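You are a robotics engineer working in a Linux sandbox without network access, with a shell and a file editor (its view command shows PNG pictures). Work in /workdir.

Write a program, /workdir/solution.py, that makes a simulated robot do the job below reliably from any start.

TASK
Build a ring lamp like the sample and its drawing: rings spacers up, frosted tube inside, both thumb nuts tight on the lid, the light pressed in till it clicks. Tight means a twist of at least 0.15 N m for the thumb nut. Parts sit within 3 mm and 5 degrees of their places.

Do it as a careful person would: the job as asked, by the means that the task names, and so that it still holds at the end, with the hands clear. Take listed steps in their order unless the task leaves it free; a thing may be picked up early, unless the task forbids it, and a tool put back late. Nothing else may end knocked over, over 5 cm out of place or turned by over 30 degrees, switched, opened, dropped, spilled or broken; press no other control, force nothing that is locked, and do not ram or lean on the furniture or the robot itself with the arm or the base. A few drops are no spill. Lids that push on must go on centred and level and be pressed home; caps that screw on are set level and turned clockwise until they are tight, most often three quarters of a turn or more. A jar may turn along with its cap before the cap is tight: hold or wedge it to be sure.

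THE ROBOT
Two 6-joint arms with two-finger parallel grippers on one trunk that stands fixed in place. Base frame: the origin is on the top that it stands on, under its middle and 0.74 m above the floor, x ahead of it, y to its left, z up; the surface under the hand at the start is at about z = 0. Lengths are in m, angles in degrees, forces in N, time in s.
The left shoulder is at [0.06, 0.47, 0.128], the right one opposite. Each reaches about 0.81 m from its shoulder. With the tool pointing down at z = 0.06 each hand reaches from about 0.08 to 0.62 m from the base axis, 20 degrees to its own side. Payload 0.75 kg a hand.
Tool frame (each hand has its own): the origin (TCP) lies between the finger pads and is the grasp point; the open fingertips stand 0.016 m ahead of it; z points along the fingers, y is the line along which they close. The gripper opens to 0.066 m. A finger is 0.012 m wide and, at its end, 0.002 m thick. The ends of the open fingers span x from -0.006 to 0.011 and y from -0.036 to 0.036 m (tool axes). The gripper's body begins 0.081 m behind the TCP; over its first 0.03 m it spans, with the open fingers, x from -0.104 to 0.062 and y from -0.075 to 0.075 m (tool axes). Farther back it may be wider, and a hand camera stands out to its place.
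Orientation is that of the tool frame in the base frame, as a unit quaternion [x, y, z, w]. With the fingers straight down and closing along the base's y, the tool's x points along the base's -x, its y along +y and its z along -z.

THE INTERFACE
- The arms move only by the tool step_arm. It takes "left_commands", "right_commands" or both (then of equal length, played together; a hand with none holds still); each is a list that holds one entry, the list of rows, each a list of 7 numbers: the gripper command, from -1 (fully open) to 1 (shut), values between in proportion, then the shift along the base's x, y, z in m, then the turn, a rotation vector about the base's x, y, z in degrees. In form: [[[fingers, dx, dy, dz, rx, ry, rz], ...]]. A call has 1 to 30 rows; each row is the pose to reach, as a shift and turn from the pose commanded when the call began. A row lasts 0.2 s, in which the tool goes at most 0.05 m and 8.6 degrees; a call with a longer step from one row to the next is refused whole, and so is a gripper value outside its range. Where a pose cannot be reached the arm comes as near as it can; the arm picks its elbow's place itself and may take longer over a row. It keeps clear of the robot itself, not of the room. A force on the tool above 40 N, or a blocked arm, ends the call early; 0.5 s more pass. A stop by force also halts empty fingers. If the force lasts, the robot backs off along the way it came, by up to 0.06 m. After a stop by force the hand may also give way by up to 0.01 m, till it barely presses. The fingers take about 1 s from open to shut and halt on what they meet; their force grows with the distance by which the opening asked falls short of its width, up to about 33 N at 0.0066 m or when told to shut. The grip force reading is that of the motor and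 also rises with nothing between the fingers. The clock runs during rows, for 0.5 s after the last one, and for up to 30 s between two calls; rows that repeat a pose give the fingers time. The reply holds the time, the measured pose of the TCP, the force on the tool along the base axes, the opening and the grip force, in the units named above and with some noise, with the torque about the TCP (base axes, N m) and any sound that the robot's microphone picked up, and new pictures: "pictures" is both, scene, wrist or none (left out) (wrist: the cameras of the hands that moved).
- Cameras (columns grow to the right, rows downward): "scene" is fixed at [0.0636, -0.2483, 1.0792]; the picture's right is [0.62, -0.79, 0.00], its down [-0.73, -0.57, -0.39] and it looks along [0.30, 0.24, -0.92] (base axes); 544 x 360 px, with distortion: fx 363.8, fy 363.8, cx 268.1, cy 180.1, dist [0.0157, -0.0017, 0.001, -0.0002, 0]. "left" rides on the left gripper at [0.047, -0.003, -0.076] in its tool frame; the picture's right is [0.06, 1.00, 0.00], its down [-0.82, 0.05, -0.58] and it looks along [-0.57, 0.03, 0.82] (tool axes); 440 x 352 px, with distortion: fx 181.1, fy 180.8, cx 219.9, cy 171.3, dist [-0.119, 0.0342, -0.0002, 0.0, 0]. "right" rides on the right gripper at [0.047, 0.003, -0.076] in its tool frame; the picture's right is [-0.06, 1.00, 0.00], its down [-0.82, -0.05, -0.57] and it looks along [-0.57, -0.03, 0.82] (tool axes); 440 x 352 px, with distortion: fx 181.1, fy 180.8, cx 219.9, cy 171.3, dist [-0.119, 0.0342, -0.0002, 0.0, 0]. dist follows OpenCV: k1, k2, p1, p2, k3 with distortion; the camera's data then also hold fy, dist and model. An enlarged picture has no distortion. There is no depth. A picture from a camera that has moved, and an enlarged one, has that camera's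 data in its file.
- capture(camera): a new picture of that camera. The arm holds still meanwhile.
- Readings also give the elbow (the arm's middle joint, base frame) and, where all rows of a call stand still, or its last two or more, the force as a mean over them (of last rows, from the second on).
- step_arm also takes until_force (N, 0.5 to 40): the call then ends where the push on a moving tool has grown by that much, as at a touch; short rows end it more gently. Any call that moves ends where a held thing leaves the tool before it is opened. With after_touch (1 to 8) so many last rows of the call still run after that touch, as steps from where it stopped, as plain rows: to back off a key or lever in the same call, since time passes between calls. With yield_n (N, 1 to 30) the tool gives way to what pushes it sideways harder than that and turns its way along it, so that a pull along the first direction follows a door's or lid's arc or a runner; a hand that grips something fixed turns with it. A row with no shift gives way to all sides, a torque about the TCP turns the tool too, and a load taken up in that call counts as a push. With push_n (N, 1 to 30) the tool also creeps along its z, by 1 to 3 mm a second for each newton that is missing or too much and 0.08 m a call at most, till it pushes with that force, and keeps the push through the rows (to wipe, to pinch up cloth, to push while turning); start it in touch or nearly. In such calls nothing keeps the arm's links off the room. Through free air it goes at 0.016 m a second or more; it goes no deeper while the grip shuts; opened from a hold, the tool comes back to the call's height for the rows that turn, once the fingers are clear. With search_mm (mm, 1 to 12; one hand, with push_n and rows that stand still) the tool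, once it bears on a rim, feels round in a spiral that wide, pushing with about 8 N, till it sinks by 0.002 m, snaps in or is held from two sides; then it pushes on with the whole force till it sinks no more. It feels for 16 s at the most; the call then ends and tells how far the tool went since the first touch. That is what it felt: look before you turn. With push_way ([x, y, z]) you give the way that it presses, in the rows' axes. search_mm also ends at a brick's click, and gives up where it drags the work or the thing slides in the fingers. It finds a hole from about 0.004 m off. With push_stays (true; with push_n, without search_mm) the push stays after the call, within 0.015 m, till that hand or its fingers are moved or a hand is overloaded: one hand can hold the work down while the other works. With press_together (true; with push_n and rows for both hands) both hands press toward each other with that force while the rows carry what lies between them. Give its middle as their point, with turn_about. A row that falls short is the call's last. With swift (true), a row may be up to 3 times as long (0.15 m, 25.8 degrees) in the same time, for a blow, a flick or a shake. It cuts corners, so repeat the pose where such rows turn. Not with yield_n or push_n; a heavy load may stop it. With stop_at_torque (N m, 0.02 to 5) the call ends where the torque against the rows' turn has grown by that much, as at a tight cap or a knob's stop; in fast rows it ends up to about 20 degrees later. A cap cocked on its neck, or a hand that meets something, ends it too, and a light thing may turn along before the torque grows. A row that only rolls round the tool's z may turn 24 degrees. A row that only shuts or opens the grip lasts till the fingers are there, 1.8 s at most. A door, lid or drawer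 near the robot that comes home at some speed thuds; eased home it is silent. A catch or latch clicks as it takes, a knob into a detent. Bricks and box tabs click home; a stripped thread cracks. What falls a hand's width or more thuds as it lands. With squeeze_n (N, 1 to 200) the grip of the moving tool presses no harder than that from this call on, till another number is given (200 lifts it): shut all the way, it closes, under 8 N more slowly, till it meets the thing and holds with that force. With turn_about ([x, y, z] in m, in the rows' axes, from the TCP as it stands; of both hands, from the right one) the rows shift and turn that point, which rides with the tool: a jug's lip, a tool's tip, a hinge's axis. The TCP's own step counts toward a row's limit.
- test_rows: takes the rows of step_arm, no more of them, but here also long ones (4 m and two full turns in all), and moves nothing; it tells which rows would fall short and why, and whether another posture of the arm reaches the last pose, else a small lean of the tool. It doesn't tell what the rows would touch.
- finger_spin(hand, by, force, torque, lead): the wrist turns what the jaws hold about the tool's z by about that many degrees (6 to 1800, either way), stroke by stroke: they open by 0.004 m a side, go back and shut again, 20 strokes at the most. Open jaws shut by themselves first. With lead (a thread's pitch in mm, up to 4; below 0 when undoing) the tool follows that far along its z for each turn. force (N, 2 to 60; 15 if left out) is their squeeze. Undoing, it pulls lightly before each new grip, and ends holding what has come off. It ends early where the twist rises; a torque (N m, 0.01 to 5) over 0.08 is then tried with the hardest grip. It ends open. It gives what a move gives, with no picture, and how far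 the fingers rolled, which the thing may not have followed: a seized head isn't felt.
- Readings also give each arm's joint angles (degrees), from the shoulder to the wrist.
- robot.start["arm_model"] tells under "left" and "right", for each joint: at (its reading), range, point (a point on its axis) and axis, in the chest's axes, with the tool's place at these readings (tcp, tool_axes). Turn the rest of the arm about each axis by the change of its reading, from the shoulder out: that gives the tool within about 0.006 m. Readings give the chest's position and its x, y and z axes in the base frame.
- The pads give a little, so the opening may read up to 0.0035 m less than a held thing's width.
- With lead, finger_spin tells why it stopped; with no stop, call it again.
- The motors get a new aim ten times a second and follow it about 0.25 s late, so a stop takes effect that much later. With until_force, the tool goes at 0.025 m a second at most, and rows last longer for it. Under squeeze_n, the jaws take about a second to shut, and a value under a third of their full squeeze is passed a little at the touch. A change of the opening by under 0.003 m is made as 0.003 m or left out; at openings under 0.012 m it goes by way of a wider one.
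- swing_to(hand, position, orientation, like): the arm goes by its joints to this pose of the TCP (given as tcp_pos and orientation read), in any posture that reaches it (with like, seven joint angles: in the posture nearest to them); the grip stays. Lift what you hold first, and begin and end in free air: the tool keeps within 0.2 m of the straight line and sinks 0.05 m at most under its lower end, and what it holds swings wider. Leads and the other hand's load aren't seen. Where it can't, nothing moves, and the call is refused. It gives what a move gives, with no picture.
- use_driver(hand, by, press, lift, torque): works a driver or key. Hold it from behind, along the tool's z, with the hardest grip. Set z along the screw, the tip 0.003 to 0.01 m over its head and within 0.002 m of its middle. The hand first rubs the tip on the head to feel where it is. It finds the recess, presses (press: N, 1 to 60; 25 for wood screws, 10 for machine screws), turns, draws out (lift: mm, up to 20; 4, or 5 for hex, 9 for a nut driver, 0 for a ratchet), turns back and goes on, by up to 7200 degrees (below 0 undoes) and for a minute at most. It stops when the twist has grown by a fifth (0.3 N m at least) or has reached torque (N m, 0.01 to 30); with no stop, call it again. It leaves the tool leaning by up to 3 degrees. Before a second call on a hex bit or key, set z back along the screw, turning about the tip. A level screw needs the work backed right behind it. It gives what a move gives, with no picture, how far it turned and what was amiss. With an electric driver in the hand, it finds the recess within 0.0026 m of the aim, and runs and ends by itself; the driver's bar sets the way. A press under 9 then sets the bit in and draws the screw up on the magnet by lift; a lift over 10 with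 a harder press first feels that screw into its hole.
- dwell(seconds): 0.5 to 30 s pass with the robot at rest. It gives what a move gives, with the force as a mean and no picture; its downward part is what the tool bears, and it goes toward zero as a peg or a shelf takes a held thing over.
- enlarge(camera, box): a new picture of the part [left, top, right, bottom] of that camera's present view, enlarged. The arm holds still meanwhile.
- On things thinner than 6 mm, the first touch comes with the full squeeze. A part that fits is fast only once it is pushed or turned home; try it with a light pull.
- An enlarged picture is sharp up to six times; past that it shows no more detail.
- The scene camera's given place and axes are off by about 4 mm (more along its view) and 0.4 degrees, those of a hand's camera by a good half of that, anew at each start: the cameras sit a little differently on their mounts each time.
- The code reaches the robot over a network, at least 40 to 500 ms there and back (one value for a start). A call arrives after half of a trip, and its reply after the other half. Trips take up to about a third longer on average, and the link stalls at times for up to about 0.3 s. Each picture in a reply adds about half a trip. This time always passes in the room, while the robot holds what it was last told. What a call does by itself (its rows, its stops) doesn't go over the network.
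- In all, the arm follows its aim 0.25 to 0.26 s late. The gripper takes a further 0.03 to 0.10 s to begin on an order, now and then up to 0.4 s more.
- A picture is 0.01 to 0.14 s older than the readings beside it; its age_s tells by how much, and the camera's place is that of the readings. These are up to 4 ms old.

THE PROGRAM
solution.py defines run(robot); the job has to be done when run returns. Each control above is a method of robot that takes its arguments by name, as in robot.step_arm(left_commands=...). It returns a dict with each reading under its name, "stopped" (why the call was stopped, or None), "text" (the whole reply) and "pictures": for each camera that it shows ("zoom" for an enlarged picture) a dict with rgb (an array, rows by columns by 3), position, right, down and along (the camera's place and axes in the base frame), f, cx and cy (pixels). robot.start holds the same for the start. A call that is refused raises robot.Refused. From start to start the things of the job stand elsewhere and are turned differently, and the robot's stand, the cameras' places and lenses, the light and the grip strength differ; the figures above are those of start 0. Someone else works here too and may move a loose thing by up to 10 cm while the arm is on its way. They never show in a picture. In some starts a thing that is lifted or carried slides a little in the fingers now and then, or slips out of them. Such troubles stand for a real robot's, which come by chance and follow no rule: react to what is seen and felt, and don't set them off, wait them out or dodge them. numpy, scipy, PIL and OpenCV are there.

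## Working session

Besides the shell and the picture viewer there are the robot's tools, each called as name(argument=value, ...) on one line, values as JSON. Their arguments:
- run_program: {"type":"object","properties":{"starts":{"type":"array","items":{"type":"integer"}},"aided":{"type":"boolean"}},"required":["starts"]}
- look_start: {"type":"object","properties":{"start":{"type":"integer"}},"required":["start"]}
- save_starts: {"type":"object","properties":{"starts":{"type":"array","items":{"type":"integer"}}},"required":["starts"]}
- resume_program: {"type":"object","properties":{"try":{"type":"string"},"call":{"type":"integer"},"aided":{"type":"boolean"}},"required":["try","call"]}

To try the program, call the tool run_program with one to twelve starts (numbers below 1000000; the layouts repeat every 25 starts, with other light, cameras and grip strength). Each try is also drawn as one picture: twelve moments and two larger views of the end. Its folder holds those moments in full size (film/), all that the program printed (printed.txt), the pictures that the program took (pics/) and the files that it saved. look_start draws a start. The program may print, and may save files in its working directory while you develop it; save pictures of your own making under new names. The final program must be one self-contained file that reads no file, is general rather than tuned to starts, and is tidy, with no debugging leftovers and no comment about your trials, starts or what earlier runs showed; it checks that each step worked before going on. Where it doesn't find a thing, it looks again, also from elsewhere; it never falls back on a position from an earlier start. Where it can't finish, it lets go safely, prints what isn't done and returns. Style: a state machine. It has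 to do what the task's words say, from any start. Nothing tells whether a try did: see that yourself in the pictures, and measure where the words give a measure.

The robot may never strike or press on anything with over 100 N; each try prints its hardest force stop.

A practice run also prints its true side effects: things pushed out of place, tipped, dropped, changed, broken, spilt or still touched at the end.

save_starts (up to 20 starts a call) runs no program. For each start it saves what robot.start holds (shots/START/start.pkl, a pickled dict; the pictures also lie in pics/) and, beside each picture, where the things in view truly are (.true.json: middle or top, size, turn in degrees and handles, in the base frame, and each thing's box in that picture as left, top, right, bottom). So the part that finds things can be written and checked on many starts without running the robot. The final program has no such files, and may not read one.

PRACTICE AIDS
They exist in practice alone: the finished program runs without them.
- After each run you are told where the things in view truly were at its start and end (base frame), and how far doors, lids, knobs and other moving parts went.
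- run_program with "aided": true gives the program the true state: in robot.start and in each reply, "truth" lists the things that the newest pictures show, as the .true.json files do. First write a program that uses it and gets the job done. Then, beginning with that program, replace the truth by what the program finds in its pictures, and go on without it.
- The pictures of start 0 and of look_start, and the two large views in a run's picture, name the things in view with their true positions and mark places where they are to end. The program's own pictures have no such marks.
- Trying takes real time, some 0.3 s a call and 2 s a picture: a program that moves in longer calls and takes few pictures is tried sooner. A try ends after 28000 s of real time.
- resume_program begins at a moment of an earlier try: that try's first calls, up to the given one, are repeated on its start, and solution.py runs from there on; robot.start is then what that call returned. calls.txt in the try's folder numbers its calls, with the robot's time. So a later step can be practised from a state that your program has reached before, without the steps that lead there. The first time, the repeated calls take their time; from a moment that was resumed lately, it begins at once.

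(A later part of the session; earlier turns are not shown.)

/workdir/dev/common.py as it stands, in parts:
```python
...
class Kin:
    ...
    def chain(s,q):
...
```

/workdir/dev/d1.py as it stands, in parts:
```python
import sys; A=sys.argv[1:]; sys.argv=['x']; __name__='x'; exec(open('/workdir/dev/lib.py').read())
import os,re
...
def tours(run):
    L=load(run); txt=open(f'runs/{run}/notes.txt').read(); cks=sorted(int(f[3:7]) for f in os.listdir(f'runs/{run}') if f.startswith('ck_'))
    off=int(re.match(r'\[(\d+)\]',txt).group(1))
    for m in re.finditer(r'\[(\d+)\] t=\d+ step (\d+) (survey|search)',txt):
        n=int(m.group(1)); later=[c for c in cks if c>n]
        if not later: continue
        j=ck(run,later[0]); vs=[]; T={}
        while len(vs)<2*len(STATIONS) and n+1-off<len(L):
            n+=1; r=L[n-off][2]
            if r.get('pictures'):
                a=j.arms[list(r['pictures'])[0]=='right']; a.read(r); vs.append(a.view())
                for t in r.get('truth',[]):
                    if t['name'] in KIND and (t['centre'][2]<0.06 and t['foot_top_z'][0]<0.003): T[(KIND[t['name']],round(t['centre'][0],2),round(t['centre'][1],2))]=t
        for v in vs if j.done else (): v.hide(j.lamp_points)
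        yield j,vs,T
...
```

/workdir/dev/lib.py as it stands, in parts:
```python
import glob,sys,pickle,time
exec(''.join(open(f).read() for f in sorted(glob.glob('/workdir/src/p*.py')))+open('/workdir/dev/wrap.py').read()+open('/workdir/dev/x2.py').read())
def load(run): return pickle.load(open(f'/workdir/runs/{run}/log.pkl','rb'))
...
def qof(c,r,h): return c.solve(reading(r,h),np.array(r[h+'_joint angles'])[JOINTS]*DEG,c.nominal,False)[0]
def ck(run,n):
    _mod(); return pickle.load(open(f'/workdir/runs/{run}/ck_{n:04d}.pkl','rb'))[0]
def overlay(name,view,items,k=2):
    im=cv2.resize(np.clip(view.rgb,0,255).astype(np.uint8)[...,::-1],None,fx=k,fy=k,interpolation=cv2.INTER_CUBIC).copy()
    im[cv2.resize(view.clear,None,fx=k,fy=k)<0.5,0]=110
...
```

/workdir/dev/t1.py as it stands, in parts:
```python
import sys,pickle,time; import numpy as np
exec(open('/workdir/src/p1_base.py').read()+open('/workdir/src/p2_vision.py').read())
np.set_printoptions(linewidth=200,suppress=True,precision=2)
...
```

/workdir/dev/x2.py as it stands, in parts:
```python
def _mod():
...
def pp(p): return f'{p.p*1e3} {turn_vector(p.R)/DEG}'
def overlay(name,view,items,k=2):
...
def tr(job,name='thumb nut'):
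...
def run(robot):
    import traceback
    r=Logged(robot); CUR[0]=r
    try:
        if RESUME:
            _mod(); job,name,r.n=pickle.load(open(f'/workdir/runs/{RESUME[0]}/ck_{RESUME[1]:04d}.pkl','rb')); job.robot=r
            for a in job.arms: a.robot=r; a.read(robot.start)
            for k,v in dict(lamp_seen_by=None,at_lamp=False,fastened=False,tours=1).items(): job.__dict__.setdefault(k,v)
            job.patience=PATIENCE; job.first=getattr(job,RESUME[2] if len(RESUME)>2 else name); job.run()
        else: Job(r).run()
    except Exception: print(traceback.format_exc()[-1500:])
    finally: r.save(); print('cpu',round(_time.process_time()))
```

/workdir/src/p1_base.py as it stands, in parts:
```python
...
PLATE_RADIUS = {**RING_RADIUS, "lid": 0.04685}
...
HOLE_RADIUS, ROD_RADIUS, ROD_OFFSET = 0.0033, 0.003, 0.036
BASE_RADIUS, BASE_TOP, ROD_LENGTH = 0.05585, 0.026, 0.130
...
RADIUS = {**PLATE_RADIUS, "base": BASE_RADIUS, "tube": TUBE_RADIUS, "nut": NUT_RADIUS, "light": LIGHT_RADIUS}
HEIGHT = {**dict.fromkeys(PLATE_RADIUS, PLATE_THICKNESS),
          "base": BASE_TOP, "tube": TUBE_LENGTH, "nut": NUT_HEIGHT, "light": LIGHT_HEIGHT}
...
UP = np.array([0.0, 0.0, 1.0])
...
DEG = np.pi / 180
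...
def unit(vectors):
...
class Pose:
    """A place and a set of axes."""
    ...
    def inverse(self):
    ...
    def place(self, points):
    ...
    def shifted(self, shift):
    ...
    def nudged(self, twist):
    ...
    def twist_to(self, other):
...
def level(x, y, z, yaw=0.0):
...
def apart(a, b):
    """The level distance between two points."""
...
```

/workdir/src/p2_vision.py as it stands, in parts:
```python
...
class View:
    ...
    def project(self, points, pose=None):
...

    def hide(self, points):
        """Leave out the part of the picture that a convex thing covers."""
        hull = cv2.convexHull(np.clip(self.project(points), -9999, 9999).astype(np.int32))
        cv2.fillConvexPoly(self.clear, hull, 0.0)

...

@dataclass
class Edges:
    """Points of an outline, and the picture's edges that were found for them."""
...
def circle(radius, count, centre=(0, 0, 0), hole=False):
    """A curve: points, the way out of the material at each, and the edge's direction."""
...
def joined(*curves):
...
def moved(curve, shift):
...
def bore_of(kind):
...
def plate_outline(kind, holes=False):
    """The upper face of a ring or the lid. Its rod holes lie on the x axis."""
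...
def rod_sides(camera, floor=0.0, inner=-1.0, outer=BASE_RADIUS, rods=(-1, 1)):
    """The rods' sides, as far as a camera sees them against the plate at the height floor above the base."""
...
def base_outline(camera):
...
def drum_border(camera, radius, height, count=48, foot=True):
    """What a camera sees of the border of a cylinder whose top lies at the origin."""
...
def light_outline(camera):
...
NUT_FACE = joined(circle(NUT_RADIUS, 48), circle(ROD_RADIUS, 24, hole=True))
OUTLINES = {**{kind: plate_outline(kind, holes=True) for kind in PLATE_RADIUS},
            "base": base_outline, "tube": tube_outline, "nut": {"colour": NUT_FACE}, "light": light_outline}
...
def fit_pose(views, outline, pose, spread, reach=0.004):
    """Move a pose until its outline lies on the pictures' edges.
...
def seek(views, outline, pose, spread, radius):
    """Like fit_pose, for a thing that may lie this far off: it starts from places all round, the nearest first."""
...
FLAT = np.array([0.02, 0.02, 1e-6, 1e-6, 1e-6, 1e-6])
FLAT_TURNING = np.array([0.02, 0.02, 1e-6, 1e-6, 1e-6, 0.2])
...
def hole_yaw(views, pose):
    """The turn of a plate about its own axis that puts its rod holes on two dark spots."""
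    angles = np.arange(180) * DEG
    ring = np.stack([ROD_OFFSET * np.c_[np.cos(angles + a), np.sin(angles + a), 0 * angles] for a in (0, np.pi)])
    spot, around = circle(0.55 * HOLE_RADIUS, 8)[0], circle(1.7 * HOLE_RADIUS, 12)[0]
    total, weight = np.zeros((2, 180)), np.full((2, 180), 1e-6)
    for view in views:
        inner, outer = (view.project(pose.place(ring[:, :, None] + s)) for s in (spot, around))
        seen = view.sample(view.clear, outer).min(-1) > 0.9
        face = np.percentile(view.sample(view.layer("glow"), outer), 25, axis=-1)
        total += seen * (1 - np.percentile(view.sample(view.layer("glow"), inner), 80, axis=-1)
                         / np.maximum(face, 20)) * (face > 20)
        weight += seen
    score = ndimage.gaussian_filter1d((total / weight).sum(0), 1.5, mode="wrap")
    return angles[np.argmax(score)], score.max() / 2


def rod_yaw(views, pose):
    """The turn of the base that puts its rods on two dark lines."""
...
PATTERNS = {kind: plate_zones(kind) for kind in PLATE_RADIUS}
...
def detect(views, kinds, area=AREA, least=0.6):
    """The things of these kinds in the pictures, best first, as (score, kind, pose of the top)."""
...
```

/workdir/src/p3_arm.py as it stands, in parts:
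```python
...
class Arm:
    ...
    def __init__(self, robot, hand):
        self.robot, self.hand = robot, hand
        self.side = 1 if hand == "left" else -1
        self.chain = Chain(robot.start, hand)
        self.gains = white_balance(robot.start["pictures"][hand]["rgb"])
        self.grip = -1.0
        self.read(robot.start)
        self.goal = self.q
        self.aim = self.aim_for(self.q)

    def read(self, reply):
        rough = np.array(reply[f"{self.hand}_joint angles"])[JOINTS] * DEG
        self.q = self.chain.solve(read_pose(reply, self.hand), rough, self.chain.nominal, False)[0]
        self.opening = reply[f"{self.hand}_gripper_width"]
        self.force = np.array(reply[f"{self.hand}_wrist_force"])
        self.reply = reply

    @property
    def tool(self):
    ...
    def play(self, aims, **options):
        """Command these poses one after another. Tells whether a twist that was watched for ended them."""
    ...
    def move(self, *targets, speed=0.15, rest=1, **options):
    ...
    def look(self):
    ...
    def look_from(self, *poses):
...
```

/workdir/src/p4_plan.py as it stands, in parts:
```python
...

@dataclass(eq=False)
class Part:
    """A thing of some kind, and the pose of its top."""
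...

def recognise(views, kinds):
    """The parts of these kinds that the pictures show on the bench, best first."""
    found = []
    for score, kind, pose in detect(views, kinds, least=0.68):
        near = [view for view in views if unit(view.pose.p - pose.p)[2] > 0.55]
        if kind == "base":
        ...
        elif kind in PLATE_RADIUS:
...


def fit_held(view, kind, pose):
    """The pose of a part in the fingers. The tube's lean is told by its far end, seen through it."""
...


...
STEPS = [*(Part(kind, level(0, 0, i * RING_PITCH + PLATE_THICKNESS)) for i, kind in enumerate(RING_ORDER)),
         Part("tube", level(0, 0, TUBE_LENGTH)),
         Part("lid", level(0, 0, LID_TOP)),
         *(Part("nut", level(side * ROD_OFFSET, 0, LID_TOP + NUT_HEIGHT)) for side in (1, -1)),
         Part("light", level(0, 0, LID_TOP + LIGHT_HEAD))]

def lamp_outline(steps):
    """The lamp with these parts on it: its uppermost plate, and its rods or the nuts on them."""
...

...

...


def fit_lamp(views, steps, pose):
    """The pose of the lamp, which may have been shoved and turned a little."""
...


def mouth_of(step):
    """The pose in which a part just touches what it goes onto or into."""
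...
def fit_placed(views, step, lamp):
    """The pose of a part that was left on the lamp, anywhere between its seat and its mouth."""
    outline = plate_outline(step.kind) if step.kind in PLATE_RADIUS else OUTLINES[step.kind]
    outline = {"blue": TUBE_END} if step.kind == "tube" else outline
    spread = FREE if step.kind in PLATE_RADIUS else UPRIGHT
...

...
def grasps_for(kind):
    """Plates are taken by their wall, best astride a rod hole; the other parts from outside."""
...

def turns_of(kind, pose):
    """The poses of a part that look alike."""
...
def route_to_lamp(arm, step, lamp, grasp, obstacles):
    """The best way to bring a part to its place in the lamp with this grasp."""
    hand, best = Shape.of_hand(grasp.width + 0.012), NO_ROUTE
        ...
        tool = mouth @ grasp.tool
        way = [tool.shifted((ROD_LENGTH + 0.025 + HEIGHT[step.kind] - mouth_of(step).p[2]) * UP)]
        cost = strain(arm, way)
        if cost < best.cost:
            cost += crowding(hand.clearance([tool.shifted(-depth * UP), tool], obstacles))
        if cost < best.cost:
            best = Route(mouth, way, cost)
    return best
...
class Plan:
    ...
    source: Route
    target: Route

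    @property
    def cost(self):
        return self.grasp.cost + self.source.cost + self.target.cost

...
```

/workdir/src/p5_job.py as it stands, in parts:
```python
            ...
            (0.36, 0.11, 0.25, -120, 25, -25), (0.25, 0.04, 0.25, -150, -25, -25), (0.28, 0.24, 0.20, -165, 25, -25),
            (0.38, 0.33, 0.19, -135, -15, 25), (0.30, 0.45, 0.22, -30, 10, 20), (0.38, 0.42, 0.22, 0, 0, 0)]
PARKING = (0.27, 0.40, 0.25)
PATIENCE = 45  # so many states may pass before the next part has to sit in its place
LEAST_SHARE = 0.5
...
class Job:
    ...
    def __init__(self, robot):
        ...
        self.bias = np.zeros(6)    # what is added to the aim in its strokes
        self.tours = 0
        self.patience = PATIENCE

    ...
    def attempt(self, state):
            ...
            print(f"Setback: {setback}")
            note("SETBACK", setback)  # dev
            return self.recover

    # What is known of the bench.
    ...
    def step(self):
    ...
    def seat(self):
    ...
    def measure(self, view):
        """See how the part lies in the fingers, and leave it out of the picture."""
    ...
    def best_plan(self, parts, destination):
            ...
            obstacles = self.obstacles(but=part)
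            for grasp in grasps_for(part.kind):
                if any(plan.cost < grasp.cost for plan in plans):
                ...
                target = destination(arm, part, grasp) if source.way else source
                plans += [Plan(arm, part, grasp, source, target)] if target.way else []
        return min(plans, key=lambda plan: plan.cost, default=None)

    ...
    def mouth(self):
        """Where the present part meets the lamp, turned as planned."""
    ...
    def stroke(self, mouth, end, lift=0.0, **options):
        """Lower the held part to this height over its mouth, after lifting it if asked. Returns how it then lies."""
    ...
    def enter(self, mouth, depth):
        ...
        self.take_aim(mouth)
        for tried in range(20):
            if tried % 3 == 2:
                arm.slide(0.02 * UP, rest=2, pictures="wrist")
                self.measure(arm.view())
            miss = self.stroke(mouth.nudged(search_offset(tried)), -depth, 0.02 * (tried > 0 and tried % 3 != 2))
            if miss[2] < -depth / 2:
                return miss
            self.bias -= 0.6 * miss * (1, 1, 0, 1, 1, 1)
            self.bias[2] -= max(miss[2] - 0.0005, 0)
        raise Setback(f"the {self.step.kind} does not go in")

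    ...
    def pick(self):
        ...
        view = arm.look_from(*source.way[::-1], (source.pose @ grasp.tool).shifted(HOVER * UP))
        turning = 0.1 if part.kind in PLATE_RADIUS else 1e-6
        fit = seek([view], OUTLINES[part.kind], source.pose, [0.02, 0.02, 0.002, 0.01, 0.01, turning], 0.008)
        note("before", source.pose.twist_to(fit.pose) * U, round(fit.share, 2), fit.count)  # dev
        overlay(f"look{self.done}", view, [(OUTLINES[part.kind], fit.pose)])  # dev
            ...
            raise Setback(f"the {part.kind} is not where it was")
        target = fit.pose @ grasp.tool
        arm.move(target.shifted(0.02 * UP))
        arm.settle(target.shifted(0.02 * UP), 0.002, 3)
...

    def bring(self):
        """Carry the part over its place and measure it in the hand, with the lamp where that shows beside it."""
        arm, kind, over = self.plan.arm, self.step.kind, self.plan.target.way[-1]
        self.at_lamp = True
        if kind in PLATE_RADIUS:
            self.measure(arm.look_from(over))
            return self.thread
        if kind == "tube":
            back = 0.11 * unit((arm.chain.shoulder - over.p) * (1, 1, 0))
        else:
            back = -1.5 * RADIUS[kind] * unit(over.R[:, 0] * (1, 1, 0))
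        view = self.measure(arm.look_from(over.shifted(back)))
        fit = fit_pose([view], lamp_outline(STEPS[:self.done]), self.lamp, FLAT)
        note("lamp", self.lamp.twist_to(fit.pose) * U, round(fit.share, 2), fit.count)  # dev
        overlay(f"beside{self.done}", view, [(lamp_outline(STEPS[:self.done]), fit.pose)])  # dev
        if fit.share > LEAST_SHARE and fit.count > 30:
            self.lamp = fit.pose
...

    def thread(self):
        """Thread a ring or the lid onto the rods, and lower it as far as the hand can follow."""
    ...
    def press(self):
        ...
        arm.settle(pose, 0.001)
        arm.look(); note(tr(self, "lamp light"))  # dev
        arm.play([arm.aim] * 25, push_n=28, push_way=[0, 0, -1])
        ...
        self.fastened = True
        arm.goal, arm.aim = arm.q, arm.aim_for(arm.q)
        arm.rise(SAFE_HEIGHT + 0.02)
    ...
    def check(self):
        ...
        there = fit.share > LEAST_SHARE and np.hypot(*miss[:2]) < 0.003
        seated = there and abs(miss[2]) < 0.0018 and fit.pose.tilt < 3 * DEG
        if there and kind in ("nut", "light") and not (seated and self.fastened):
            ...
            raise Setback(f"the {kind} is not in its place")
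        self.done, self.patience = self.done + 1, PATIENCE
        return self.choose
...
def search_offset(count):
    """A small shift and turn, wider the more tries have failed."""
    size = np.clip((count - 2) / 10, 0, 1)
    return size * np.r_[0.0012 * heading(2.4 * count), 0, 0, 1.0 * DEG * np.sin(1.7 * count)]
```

```bash
cd /workdir; python - <<'E'
def rep(a,b):
    global s
    assert s.count(a)==1,(s.count(a),a)
    s=s.replace(a,b)
s=open('src/p4_plan.py').read()
i=s.index('def recognise'); j=s.index('def fit_held')
s=s[:i]+'''def fit_loose(views, kind, pose, radius):
    """The pose of a part that stands on the bench within this distance of a place."""
    if kind == "base":
        pose = seek(views, {"glow": circle(BASE_RADIUS, 72)}, pose, FLAT, radius).pose
        return fit_pose(views, base_outline, pose @ level(0, 0, 0, rod_yaw(views, pose)), FLAT_TURNING)
    spread = np.array([0.02, 0.02, 0.002, 0.01, 0.01, 1e-6]) if len(views) == 1 else FLAT
    if kind not in PLATE_RADIUS:
        return seek(views, OUTLINES[kind], pose, spread, radius)
    pose = seek(views, plate_outline(kind), pose, spread, radius).pose
    return fit_pose(views, OUTLINES[kind], pose @ level(0, 0, 0, hole_yaw(views, pose)), np.r_[spread[:5], 0.1])


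def recognise(views, kinds):
    """The parts of these kinds that the pictures show on the bench, best first."""
    found = []
    for score, kind, pose in detect(views, kinds, least=0.42):
        near = sorted((view for view in views if view.shows(pose.p)), key=lambda view: view.pose.p[2] / unit(view.pose.p - pose.p)[2] ** 2)
        if not near or any(apart(part.pose.p, pose.p) < 0.8 * (RADIUS[kind] + RADIUS[part.kind]) for part in found):
            continue
        if score > 0.68 or kind in ("tube", "light"):
            fit = fit_loose(near[:5], kind, pose, 0.004)
            if fit.share > 0.35: note("seen", kind, round(score, 2), pp(fit.pose), round(fit.share, 2), fit.count)  # dev
            found += [Part(kind, fit.pose)] if fit.share > 0.55 and fit.count > 30 else []
    return found


'''+s[j:]
i=s.index('def lamp_outline'); j=s.index('def fit_lamp')
s=s[:i]+'''def face_outline(plate):
    """The face of a plate in the lamp. The lowest ring's near rim does not show against the base."""
    face = plate_outline(plate.kind)["glow"]
    return lambda camera: {"glow": face[:, (((camera - face[0]) * face[1]).sum(1) > 0.015) | (plate is not STEPS[0])]}


def lamp_outline(steps):
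    """The lamp with these parts on it: its uppermost plate, and its rods or the nuts on them."""
    plate = ([Part("base", Pose())] + [step for step in steps if step.kind in PLATE_RADIUS])[-1]
    nuts = [moved(NUT_FACE, step.pose.p) for step in steps if step.kind == "nut"]
    height, rods = plate.pose.p[2], (1, -1)[len(nuts):]
    tips = [np.array([rod * ROD_OFFSET, 0, ROD_LENGTH - 0.0007]) for rod in rods]

    def outline(camera):
        ends = joined(*nuts, *[moved(drum_border(camera - tip, ROD_RADIUS, min(0.022, tip[2] - height), 12, False), tip)
                               for tip in tips])
        if plate.kind == "base":
            return {**base_outline(camera), "colour": ends}
        inner, outer = bore_of(plate.kind), PLATE_RADIUS[plate.kind]
        face = circle(outer, 72) if len(steps) == len(STEPS) else face_outline(plate)(camera - height * UP)["glow"]
        return {"glow": joined(moved(face, height * UP), rod_sides(camera, height, inner, outer, rods)), "colour": ends}

    return outline


'''+s[j:]
rep('''    outline = plate_outline(step.kind) if step.kind in PLATE_RADIUS else OUTLINES[step.kind]
''','''    outline = face_outline(step) if step.kind in PLATE_RADIUS else OUTLINES[step.kind]
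''')
rep('''        way = [tool.shifted((ROD_LENGTH + 0.025 + HEIGHT[step.kind] - mouth_of(step).p[2]) * UP)]
''','''        way = [tool.shifted((ROD_LENGTH + 0.025 + HEIGHT[step.kind] - mouth_of(step).p[2]) * UP)]
        if step.kind == "tube":
            way.append(way[0].shifted(0.11 * unit((arm.chain.shoulder - tool.p) * (1, 1, 0))))
        elif step.kind not in PLATE_RADIUS:
            way.append(way[0].shifted(-1.5 * RADIUS[step.kind] * unit(tool.R[:, 0] * (1, 1, 0))))
''')
rep('''    """The best way to bring a part to its place in the lamp with this grasp."""''','''    """The best way to bring a part over its place in the lamp, by way of a pose from which that place shows."""''')
rep('''    target: Route

''','''    target: Route
    doubt: float

''')
rep('return self.grasp.cost + self.source.cost + self.target.cost','return self.grasp.cost + self.source.cost + self.target.cost + self.doubt')
open('src/p4_plan.py','w').write(s)

s=open('src/p2_vision.py').read()
rep('''    return angles[np.argmax(score)], score.max() / 2''','''    return angles[np.argmax(score)]''')
rep('''    angles = np.arange(180) * DEG
''','''    angles = np.arange(-90, 90) * DEG
''')
rep('''    def hide(self, points):''','''    def shows(self, point):
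        """Whether a point lies in the picture and is seen from well above."""
        pixel = self.project(point)
        return unit(self.pose.p - point)[2] > 0.5 and (pixel > 0).all() and (pixel < self.size).all()

    def hide(self, points):''')
open('src/p2_vision.py','w').write(s)

s=open('src/p3_arm.py').read()
rep('''        self.grip = -1.0
''','''        self.grip = -1.0
        self.snapped = False
''')
rep('''        self.reply = reply
''','''        self.snapped |= any(sound in str(reply.get("heard")) for sound in ("snap", "click"))
        self.reply = reply
''')
open('src/p3_arm.py','w').write(s)

s=open('src/p5_job.py').read()
rep('''(0.38, 0.42, 0.22, 0, 0, 0)]''','''(0.38, 0.42, 0.22, 0, 0, 0),
            (0.24, 0.52, 0.30, 70, 0, 0), (0.38, 0.50, 0.30, 165, 0, 0), (0.39, 0.14, 0.24, 170, 0, -20)]''')
rep('''        self.tours = 0
''','''        self.failed = []           # the plans for it that came to nothing
        self.tours = 0
''')
rep('''            note("SETBACK", setback)  # dev
''','''            note("SETBACK", setback)  # dev
            self.failed += [self.plan] if self.plan and self.plan not in self.failed else []
''')
rep('''                plans += [Plan(arm, part, grasp, source, target)] if target.way else []
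''','''                doubt = sum(0.3 + (plan.grasp is grasp) for plan in self.failed if plan.arm is arm)
                plans += [Plan(arm, part, grasp, source, target, doubt)] if target.way else []
''')
rep('for grasp in grasps_for(part.kind):','for grasp in GRASPS[part.kind]:')
rep('''        for tried in range(20):
''','''        for tried in range(26):
''')
rep('''            miss = self.stroke(mouth.nudged(search_offset(tried)), -depth, 0.02 * (tried > 0 and tried % 3 != 2))
            if miss[2] < -depth / 2:
                return miss
            self.bias -= 0.6 * miss * (1, 1, 0, 1, 1, 1)
            self.bias[2] -= max(miss[2] - 0.0005, 0)
''','''            aim = mouth.nudged(search_offset(tried))
            miss = self.stroke(aim, -depth, 0.02 * (tried > 0 and tried % 3 != 2))
            if miss[2] > -depth / 2 and abs(miss[2]) > 0.001:
                self.bias[2] = max(self.bias[2] - max(miss[2], 0.003), -0.01)
                miss = self.stroke(aim, -depth)
            if miss[2] < -depth / 2:
                return miss
            self.bias -= 0.6 * miss * (1, 1, 0, 1, 1, 1)
''')
rep('size = np.clip((count - 2) / 10, 0, 1)','size = np.sqrt(max(count - 1, 0) / 10)')
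rep('1.0 * DEG * np.sin(1.7 * count)','0.6 * DEG * np.sin(1.7 * count)')
rep('''        turning = 0.1 if part.kind in PLATE_RADIUS else 1e-6
        fit = seek([view], OUTLINES[part.kind], source.pose, [0.02, 0.02, 0.002, 0.01, 0.01, turning], 0.008)
''','''        fit = fit_loose([view], part.kind, source.pose, 0.008)
''')
rep('''        target = fit.pose @ grasp.tool
''','''        if np.linalg.norm(source.pose.twist_to(fit.pose)[3:]) > 6 * DEG:
            arm.move(*source.way)
            part.pose = level(*fit.pose.p[:2], part.pose.p[2], fit.pose.yaw)
            return self.choose
        target = fit.pose @ grasp.tool
''')
i=s.index('    def bring'); j=s.index('    def thread')
s=s[:i]+'''    def bring(self):
        """Carry the part over its place and measure it in the hand, with the lamp where that shows beside it."""
        arm, kind, way = self.plan.arm, self.step.kind, self.plan.target.way
        self.at_lamp, arm.snapped = True, False
        view = self.measure(arm.look_from(way[-1]))
        if kind in PLATE_RADIUS:
            return self.thread
        fit = fit_pose([view], lamp_outline(STEPS[:self.done]), self.lamp, FLAT)
        note("lamp", self.lamp.twist_to(fit.pose) * U, round(fit.share, 2), fit.count)  # dev
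        overlay(f"beside{self.done}", view, [(lamp_outline(STEPS[:self.done]), fit.pose)])  # dev
        if fit.share > LEAST_SHARE and fit.count > 30:
            self.lamp = fit.pose
        arm.move(way[0])
        return self.sink if kind == "tube" else self.set_on

'''+s[j:]
i=s.index('        arm.look(); note(tr(self, "lamp light"))'); j=s.index('        arm.goal, arm.aim = arm.q')
s=s[:i]+'''        for force in (12, 20, 29):
            arm.play([arm.aim] * 15, push_n=force, push_way=[0, 0, -1])
            note("pressed", force, (arm.tool.place(tips) - self.seat.p) * 1e3, arm.force, arm.snapped)  # dev
            if arm.snapped:
                break
        self.fastened = arm.snapped or self.patience < PATIENCE / 2
'''+s[j:]
rep('seated = there and abs(miss[2]) < 0.0018 and fit.pose.tilt < 3 * DEG','seated = there and -0.005 < miss[2] < 0.0025 and fit.pose.tilt < 4 * DEG')
rep('self.done, self.patience = self.done + 1, PATIENCE','self.done, self.patience, self.failed = self.done + 1, PATIENCE, []')
open('src/p5_job.py','w').write(s)

s=open('src/p4_plan.py').read()
rep('''def turns_of(''','''GRASPS = {step.kind: grasps_for(step.kind) for step in STEPS}


def turns_of(''')
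rep('''@dataclass
class Plan:''','''@dataclass(eq=False)
class Plan:''')
open('src/p4_plan.py','w').write(s)
s=open('dev/x2.py').read()
rep("fastened=False,tours=1)","fastened=False,tours=1,failed=[])")
rep("a.robot=r; a.read(robot.start)","a.robot=r; a.__dict__.setdefault('snapped',False); a.read(robot.start)")
open('dev/x2.py','w').write(s)
s=open('dev/lib.py').read()
s=s.replace("def ck(run,n):\n    _mod(); return pickle.load(open(f'/workdir/runs/{run}/ck_{n:04d}.pkl','rb'))[0]","def ck(run,n):\n    _mod(); j=pickle.load(open(f'/workdir/runs/{run}/ck_{n:04d}.pkl','rb'))[0]\n    for a in j.arms: a.snapped=False\n    return j")
open('dev/lib.py','w').write(s)
E
sed -i 's/while len(vs)<2\*len(STATIONS)/while len(vs)<(24 if run<"037" else 2*len(STATIONS))/' dev/d1.py
cat > dev/d2.py <<'E'
import sys; B=sys.argv[1:]; sys.argv=['x']; exec(open('/workdir/dev/d1.py').read())
for run in B:
    for k,(j,vs,T) in enumerate(tours(run)):
        if k>1: break
        seen=[]
        def note(*a): seen.append(a)
        t0=time.time(); F=recognise(vs,set(PATTERNS)-({'base'} if j.done else set())); out=[]; used=set()
        for (kind,*_),t in T.items():
            m=[f for f in F if f.kind==kind and apart(f.pose.p,t['centre'])<0.012]
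            if not m: out.append('MISSED %s %s'%(kind,t['centre'])); continue
            used.add(id(m[0]))
            if kind in PLATE_RADIUS and abs((m[0].pose.yaw/DEG-t['yaw']+90)%180-90)>3: out.append('YAW %s %.0f'%(kind,(m[0].pose.yaw/DEG-t['yaw']+90)%180-90))
        out+=['FALSE %s %s'%(f.kind,f.pose.p) for f in F if id(f) not in used and f.kind!='base']
        sh=sorted((a[4],a[1]) for a in seen); print(run,k,len(F),f'{time.time()-t0:.0f}s',out,[(float(a),b) for a,b in sh[:4]],flush=True)
E
python dev/d2.py 036_start{0,3,4,6,7,9,10,11}
```

```text
036_start0 0 14 12s [] [(0.73, 'base'), (0.77, 'small'), (0.82, 'tube'), (0.82, 'widest')]
036_start0 1 5 10s [] [(0.77, 'light'), (0.83, 'tube'), (0.87, 'lid'), (0.89, 'nut')]
036_start3 0 13 11s ['MISSED light [0.509, 0.028, 0.018]'] [(0.76, 'base'), (0.82, 'tube'), (0.82, 'widest'), (0.84, 'large')]
036_start3 1 12 12s ['MISSED light [0.509, 0.028, 0.018]'] [(0.81, 'tube'), (0.82, 'base'), (0.83, 'lid'), (0.83, 'medium')]
036_start4 0 14 12s [] [(0.43, 'light'), (0.76, 'base'), (0.78, 'small'), (0.79, 'widest')]
036_start4 1 1 11s [] [(0.88, 'light')]
036_start6 0 13 13s ['MISSED light [0.5, 0.05, 0.018]'] [(0.43, 'light'), (0.44, 'light'), (0.77, 'base'), (0.8, 'large')]
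036_start6 1 11 12s [] [(0.47, 'light'), (0.79, 'widest'), (0.79, 'widest'), (0.8, 'medium')]
036_start7 0 14 12s [] [(0.79, 'base'), (0.8, 'small'), (0.81, 'small'), (0.81, 'widest')]
036_start7 1 14 11s [] [(0.8, 'large'), (0.81, 'small'), (0.81, 'widest'), (0.82, 'base')]
036_start9 0 14 11s [] [(0.76, 'base'), (0.8, 'large'), (0.81, 'small'), (0.81, 'widest')]
036_start9 1 14 11s [] [(0.77, 'base'), (0.77, 'light'), (0.82, 'medium'), (0.83, 'lid')]
036_start10 0 14 11s [] [(0.76, 'base'), (0.8, 'lid'), (0.81, 'large'), (0.82, 'small')]
036_start10 1 13 11s [] [(0.78, 'base'), (0.79, 'widest'), (0.8, 'lid'), (0.81, 'medium')]
036_start11 0 14 11s [] [(0.78, 'base'), (0.79, 'medium'), (0.81, 'small'), (0.81, 'widest')]
036_start11 1 12 10s [] [(0.76, 'light'), (0.79, 'widest'), (0.81, 'large'), (0.82, 'lid')]
```

```bash
cd /workdir; cat > dev/d3.py <<'E'
import sys; B=sys.argv[1:]; sys.argv=['x']; exec(open('/workdir/dev/d1.py').read())
rows=[]
for run in B:
    j,vs,T=next(tours(run)); base=[t for k,t in T.items() if k[0]=='large'][0]
    t=[t for k,t in T.items() if k[0]=='light'][0]; p=level(*t['centre'][:2],0.036)
    near=sorted((v for v in vs if v.shows(p.p)),key=lambda v:v.pose.p[2]/unit(v.pose.p-p.p)[2]**2)[:5]
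    print([(round(s,2),(q.p*1e3).round()) for s,k,q in detect(vs,set(PATTERNS),least=0.42) if apart(q.p,p.p)<0.04],[k for s,k,q in detect(vs,set(PATTERNS),least=0.42) if apart(q.p,p.p)<0.04])
    f=fit_loose(near,'light',p,0.008); print(run,f.pose.p*1e3,f.share,f.count); row=[]
    for v in near:
        m=np.round(v.project(f.pose.p)); k=3
        im=cv2.getRectSubPix(np.clip(v.rgb,0,255).astype(np.uint8)[...,::-1].copy(),(71,71),tuple(map(float,m))); im=cv2.resize(im,None,fx=k,fy=k,interpolation=cv2.INTER_CUBIC)
        for q in (v.project(f.pose.place(light_outline(f.pose.inverse().place(v.pose.p))['dark'][0]))-m+35.5)*k: cv2.circle(im,(int(q[0]),int(q[1])),0,(0,0,255),-1)
        row.append(im)
    rows.append(np.hstack(row+[0*row[0]]*(5-len(row))))
cv2.imwrite('out/a.png',np.vstack(rows))
E
python dev/d3.py 036_start3 036_start6
```

```text
[(0.67, array([492.,  18.,  36.])), (0.58, array([514.,  12.,  36.]))] ['light', 'light']
036_start3 [507.82  23.54  36.  ] 0.8283261802575107 193
[(0.68, array([490.,  40.,  36.]))] ['light']
036_start6 [504.2   44.64  36.  ] 0.8654970760233918 148
```

View /workdir/out/a.png

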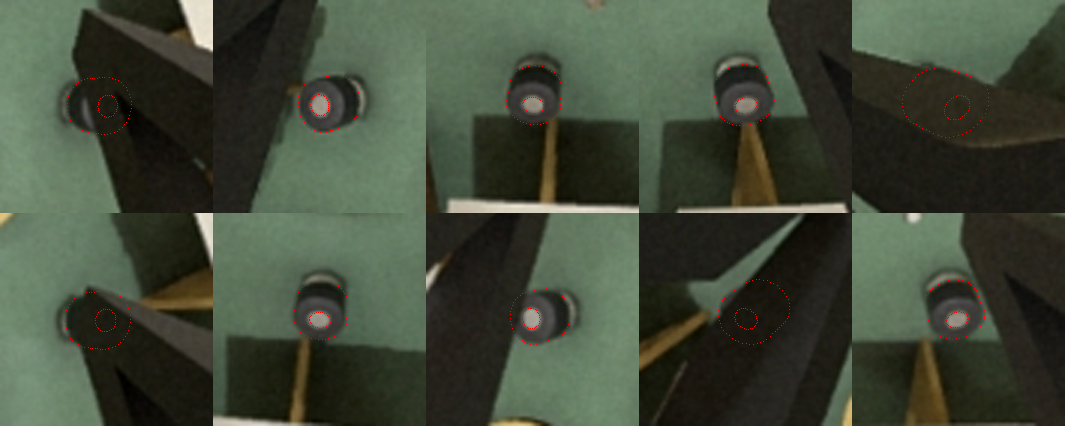

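```bash
cd /workdir; wc -l src/*.py dev/*.py; cat src/p1_base.py
```

```text
   204 src/p1_base.py
   490 src/p2_vision.py
   165 src/p3_arm.py
   332 src/p4_plan.py
   484 src/p5_job.py
     9 dev/a2.py
    11 dev/a3.py
    24 dev/a4.py
    13 dev/a5.py
    13 dev/a6.py
    11 dev/a7.py
    30 dev/a8.py
    55 dev/ba.py
    13 dev/col.py
    66 dev/common.py
    20 dev/cov.py
    10 dev/crop.py
    33 dev/d1.py
    14 dev/d2.py
    15 dev/d3.py
    43 dev/design.py
    19 dev/e1.py
    25 dev/e10.py
    32 dev/e2.py
    14 dev/e3.py
    16 dev/e4.py
    28 dev/e5.py
    15 dev/e6.py
    19 dev/e7.py
    23 dev/e8.py
    30 dev/e9.py
    26 dev/fit1.py
    39 dev/fit2.py
    28 dev/fit3.py
    15 dev/fm.py
    10 dev/fric.py
     9 dev/l1.py
    12 dev/layouts.py
    17 dev/lib.py
    17 dev/m1.py
    23 dev/m2.py
    11 dev/m3.py
    15 dev/m4.py
    12 dev/mont.py
    12 dev/moved.py
    24 dev/n1.py
     1 dev/r.py
    14 dev/slips.py
    10 dev/survey.py
    24 dev/t1.py
     9 dev/t2.py
    19 dev/tb.py
     9 dev/tc.py
    15 dev/tc2.py
    28 dev/tp.py
    11 dev/u1.py
    52 dev/u10.py
    10 dev/u2.py
    13 dev/u3.py
    16 dev/u4.py
    13 dev/u5.py
    27 dev/u6.py
    21 dev/u7.py
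    25 dev/u8.py
    43 dev/u9.py
    17 dev/v1.py
    23 dev/v2.py
    25 dev/v3.py
    13 dev/v4.py
     6 dev/v5.py
    15 dev/v6.py
    79 dev/vis0.py
    19 dev/wrap.py
    66 dev/x1.py
    39 dev/x2.py
  3208 total
"""Builds the ring lamp: eight rings, the tube, the lid, two thumb nuts and the light.

The hands lie degrees away from where their motors read them, so the program
first learns each arm's errors from the rings on the mat. After that every
part is found, picked up, measured in the hand and set in place by sight.
Lengths are in metres; angles are in radians unless a name says otherwise.
"""
import itertools
from dataclasses import dataclass

import cv2
import numpy as np
from scipy import ndimage
from scipy.linalg import block_diag
from scipy.spatial import ConvexHull, cKDTree
from scipy.spatial.transform import Rotation

# The parts.
RING_RADIUS = {"small": 0.04685, "medium": 0.05382, "large": 0.0608, "widest": 0.0678}
PLATE_RADIUS = {**RING_RADIUS, "lid": 0.04685}
RING_ORDER = ["small", "medium", "large", "widest", "widest", "large", "medium", "small"]
RING_BORE, LID_BORE = 0.02585, 0.01375
PLATE_THICKNESS, RING_PITCH = 0.009, 0.014
HOLE_RADIUS, ROD_RADIUS, ROD_OFFSET = 0.0033, 0.003, 0.036
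BASE_RADIUS, BASE_TOP, ROD_LENGTH = 0.05585, 0.026, 0.130
TUBE_RADIUS, TUBE_BORE, TUBE_LENGTH = 0.0239, 0.0215, 0.110
NUT_RADIUS, NUT_HEIGHT = 0.0118, 0.016
LIGHT_RADIUS, LIGHT_SPOT, LIGHT_HEAD, LIGHT_HEIGHT = 0.018, 0.007, 0.020, 0.036
RADIUS = {**PLATE_RADIUS, "base": BASE_RADIUS, "tube": TUBE_RADIUS, "nut": NUT_RADIUS, "light": LIGHT_RADIUS}
HEIGHT = {**dict.fromkeys(PLATE_RADIUS, PLATE_THICKNESS),
          "base": BASE_TOP, "tube": TUBE_LENGTH, "nut": NUT_HEIGHT, "light": LIGHT_HEIGHT}

# The robot.
HANDS = ("left", "right")
JOINTS = [0, 1, 3, 4, 5, 6]
FULL_OPENING, FINGERTIP, PAD_MIDDLE, WRIST = 0.066, 0.016, 0.0025, 0.2
UP = np.array([0.0, 0.0, 1.0])
DOWN = np.diag([-1.0, 1.0, -1.0])
DEG = np.pi / 180


# ------------------------------------------------------------------ geometry

def turn(vector):
    return cv2.Rodrigues(np.asarray(vector, float))[0]


def turn_vector(matrix):
    return Rotation.from_matrix(matrix).as_rotvec()


def cross(a, b):
    return a[..., [1, 2, 0]] * b[..., [2, 0, 1]] - a[..., [2, 0, 1]] * b[..., [1, 2, 0]]


def unit(vectors):
    return vectors / (np.linalg.norm(vectors, axis=-1, keepdims=True) + 1e-12)


def heading(angle):
    return np.array([np.cos(angle), np.sin(angle), 0.0])


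class Pose:
    """A place and a set of axes."""

    def __init__(self, p=(0, 0, 0), R=None):
        self.p = np.array(p, float)
        self.R = np.eye(3) if R is None else R

    def __matmul__(self, other):
        return Pose(self.p + self.R @ other.p, self.R @ other.R)

    def inverse(self):
        return Pose(-self.R.T @ self.p, self.R.T)

    def place(self, points):
        return np.asarray(points) @ self.R.T + self.p

    def shifted(self, shift):
        return Pose(self.p + shift, self.R)

    def nudged(self, twist):
        return Pose(self.p + twist[:3], turn(twist[3:6]) @ self.R)

    def twist_to(self, other):
        return np.r_[other.p - self.p, turn_vector(other.R @ self.R.T)]

    @property
    def yaw(self):
        return np.arctan2(self.R[1, 0], self.R[0, 0])

    @property
    def tilt(self):
        return np.arccos(np.clip(abs(self.R[2, 2]), 0, 1))


def level(x, y, z, yaw=0.0):
    return Pose((x, y, z), turn(yaw * UP))


def apart(a, b):
    """The level distance between two points."""
    return np.hypot(a[0] - b[0], a[1] - b[1])


# ---------------------------------------------------------------- kinematics

class Chain:
    """One arm's kinematics: as its motors read it, and as it really stands."""

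    OFFSET, GAIN, FLEX = slice(0, 6), slice(6, 12), slice(12, 18)
    FOOT, MOUNT, BLOOM = slice(18, 24), slice(24, 30), 30
    SPREAD = np.r_[np.array([2, 1, 1, 4, 2, 4]) * DEG, np.full(6, 0.002),
                   np.array([0.01, 0.03, 0.12, 0.3, 0.3, 0.3]) * DEG,
                   0.005, 0.005, 0.002, 0.5 * DEG, 0.5 * DEG, 0.01 * DEG,
                   np.full(3, 0.0025), np.full(3, 0.3 * DEG), 0.5]
    MARGINS = np.array([(3, -3), (3, -3), (20, -3), (3, -3), (3, -3), (3, -3)]) * DEG
    LINK_MASS = np.array([0.8, 0.32, 0.41, 0.115, 0.6])

    def __init__(self, start, hand):
        model, chest = start["arm_model"][hand], np.array(start["chest position"])
        self.home = np.array(model["at"])[JOINTS] * DEG
        self.limits = np.array(model["range"])[JOINTS] * DEG
        self.points = np.array(model["point"])[JOINTS] + chest
        self.axes = unit(np.array(model["axis"])[JOINTS])
        self.tool = Pose(model["tcp"] + chest,
                         Rotation.from_matrix(np.transpose(model["tool_axes"])).as_matrix())
        picture = start["pictures"][hand]
        axes = Rotation.from_matrix(np.transpose([picture["right"], picture["down"], picture["along"]]))
        self.mount = read_pose(start, hand).inverse() @ Pose(picture["position"], axes.as_matrix())
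        self.shoulder = self.points[1]
        self.errors = np.zeros(len(self.SPREAD))

    def frames(self, q):
        """The tool's pose, and a point on each joint's axis with its direction."""
        R, t = np.eye(3), np.zeros(3)
        points, axes = np.empty((6, 3)), np.empty((6, 3))
        for i in range(6):
            points[i], axes[i] = R @ self.points[i] + t, R @ self.axes[i]
            R = R @ turn(self.axes[i] * (q[i] - self.home[i]))
            t = points[i] - R @ self.points[i]
        return Pose(t, R) @ self.tool, points, axes

    def nominal(self, q):
        return self.frames(q)[0]

    def jacobian(self, q):
        tool, points, axes = self.frames(q)
        return np.vstack([cross(axes, tool.p - points).T, axes.T])

    def load(self, q):
        """The torque of the arm's own weight on each joint."""
        tool, at, axes = self.frames(q)
        centres = np.array([0.3 * at[1] + 0.7 * at[2], 0.65 * at[2] + 0.35 * at[4],
                            0.18 * at[2] + 0.82 * at[4], tool.place((0, 0, -0.154)),
                            tool.place((-0.022, 0, -0.105))])
        levers = cross(centres[None] - at[:, None], -9.81 * UP)
        carried = np.triu(np.ones((6, 6)))[:, 1:] * self.LINK_MASS
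        return np.einsum("jk,jkd,jd->j", carried, levers, axes)

    def actual(self, q, errors=None, load=None):
        e = self.errors if errors is None else errors
        load = self.load(q) if load is None else load
        tool = self.nominal(q + e[self.OFFSET] + e[self.GAIN] * (q - self.home) + e[self.FLEX] * load)
        return Pose(self.shoulder).nudged(e[self.FOOT]) @ tool.shifted(-self.shoulder)

    def lens(self, errors=None):
        """The hand camera's real pose on the tool."""
        return self.mount.nudged((self.errors if errors is None else errors)[self.MOUNT])

    def solve(self, target, seed, forward=None, bounded=True):
        """Joint angles that bring the tool to the target or near it, and how far off it stays."""
        forward = forward or self.actual
        weight = np.array([1, 1, 1, 0.2, 0.2, 0.2])
        low, high = (self.limits + bounded * self.MARGINS).T
        q = np.array(seed, float)
        for _ in range(25):
            miss = forward(q).twist_to(target) * weight
            if np.linalg.norm(miss) < 1e-5:
                break
            J = self.jacobian(q) * weight[:, None]
            step = np.linalg.solve(J.T @ J + 1e-6 * np.eye(6), J.T @ miss)
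            q = np.clip(q + step * min(1, 0.5 / np.abs(step).max()), low, high)
        return q, np.linalg.norm(miss)

    def first_guess(self, target):
        """Rough elbow-up joint angles for a pose of the tool."""
        wrist = target.place((0, 0, -WRIST)) - self.shoulder
        q = np.array([self.axes[0][2] * np.arctan2(wrist[1], wrist[0]), 0, 1.4, 0, 1.6, 0])
        tool, _, axes = self.frames(q)
        q[5] = np.arctan2(axes[5] @ cross(tool.R[:, 1], target.R[:, 1]), tool.R[:, 1] @ target.R[:, 1])
        return q

    def joints_for(self, target):
        """The elbow-up joint angles for a target, or None where it is out of reach."""
        if not 0.2 < np.linalg.norm(target.place((0, 0, -WRIST)) - self.shoulder) < 0.61:
            return None
        q, miss = self.solve(target, self.first_guess(target))
        return q if miss < 1e-4 else None


def read_pose(reply, hand):
    return Pose(reply[f"{hand}_tcp_pos"], Rotation.from_quat(reply[f"{hand}_orientation"]).as_matrix())
```

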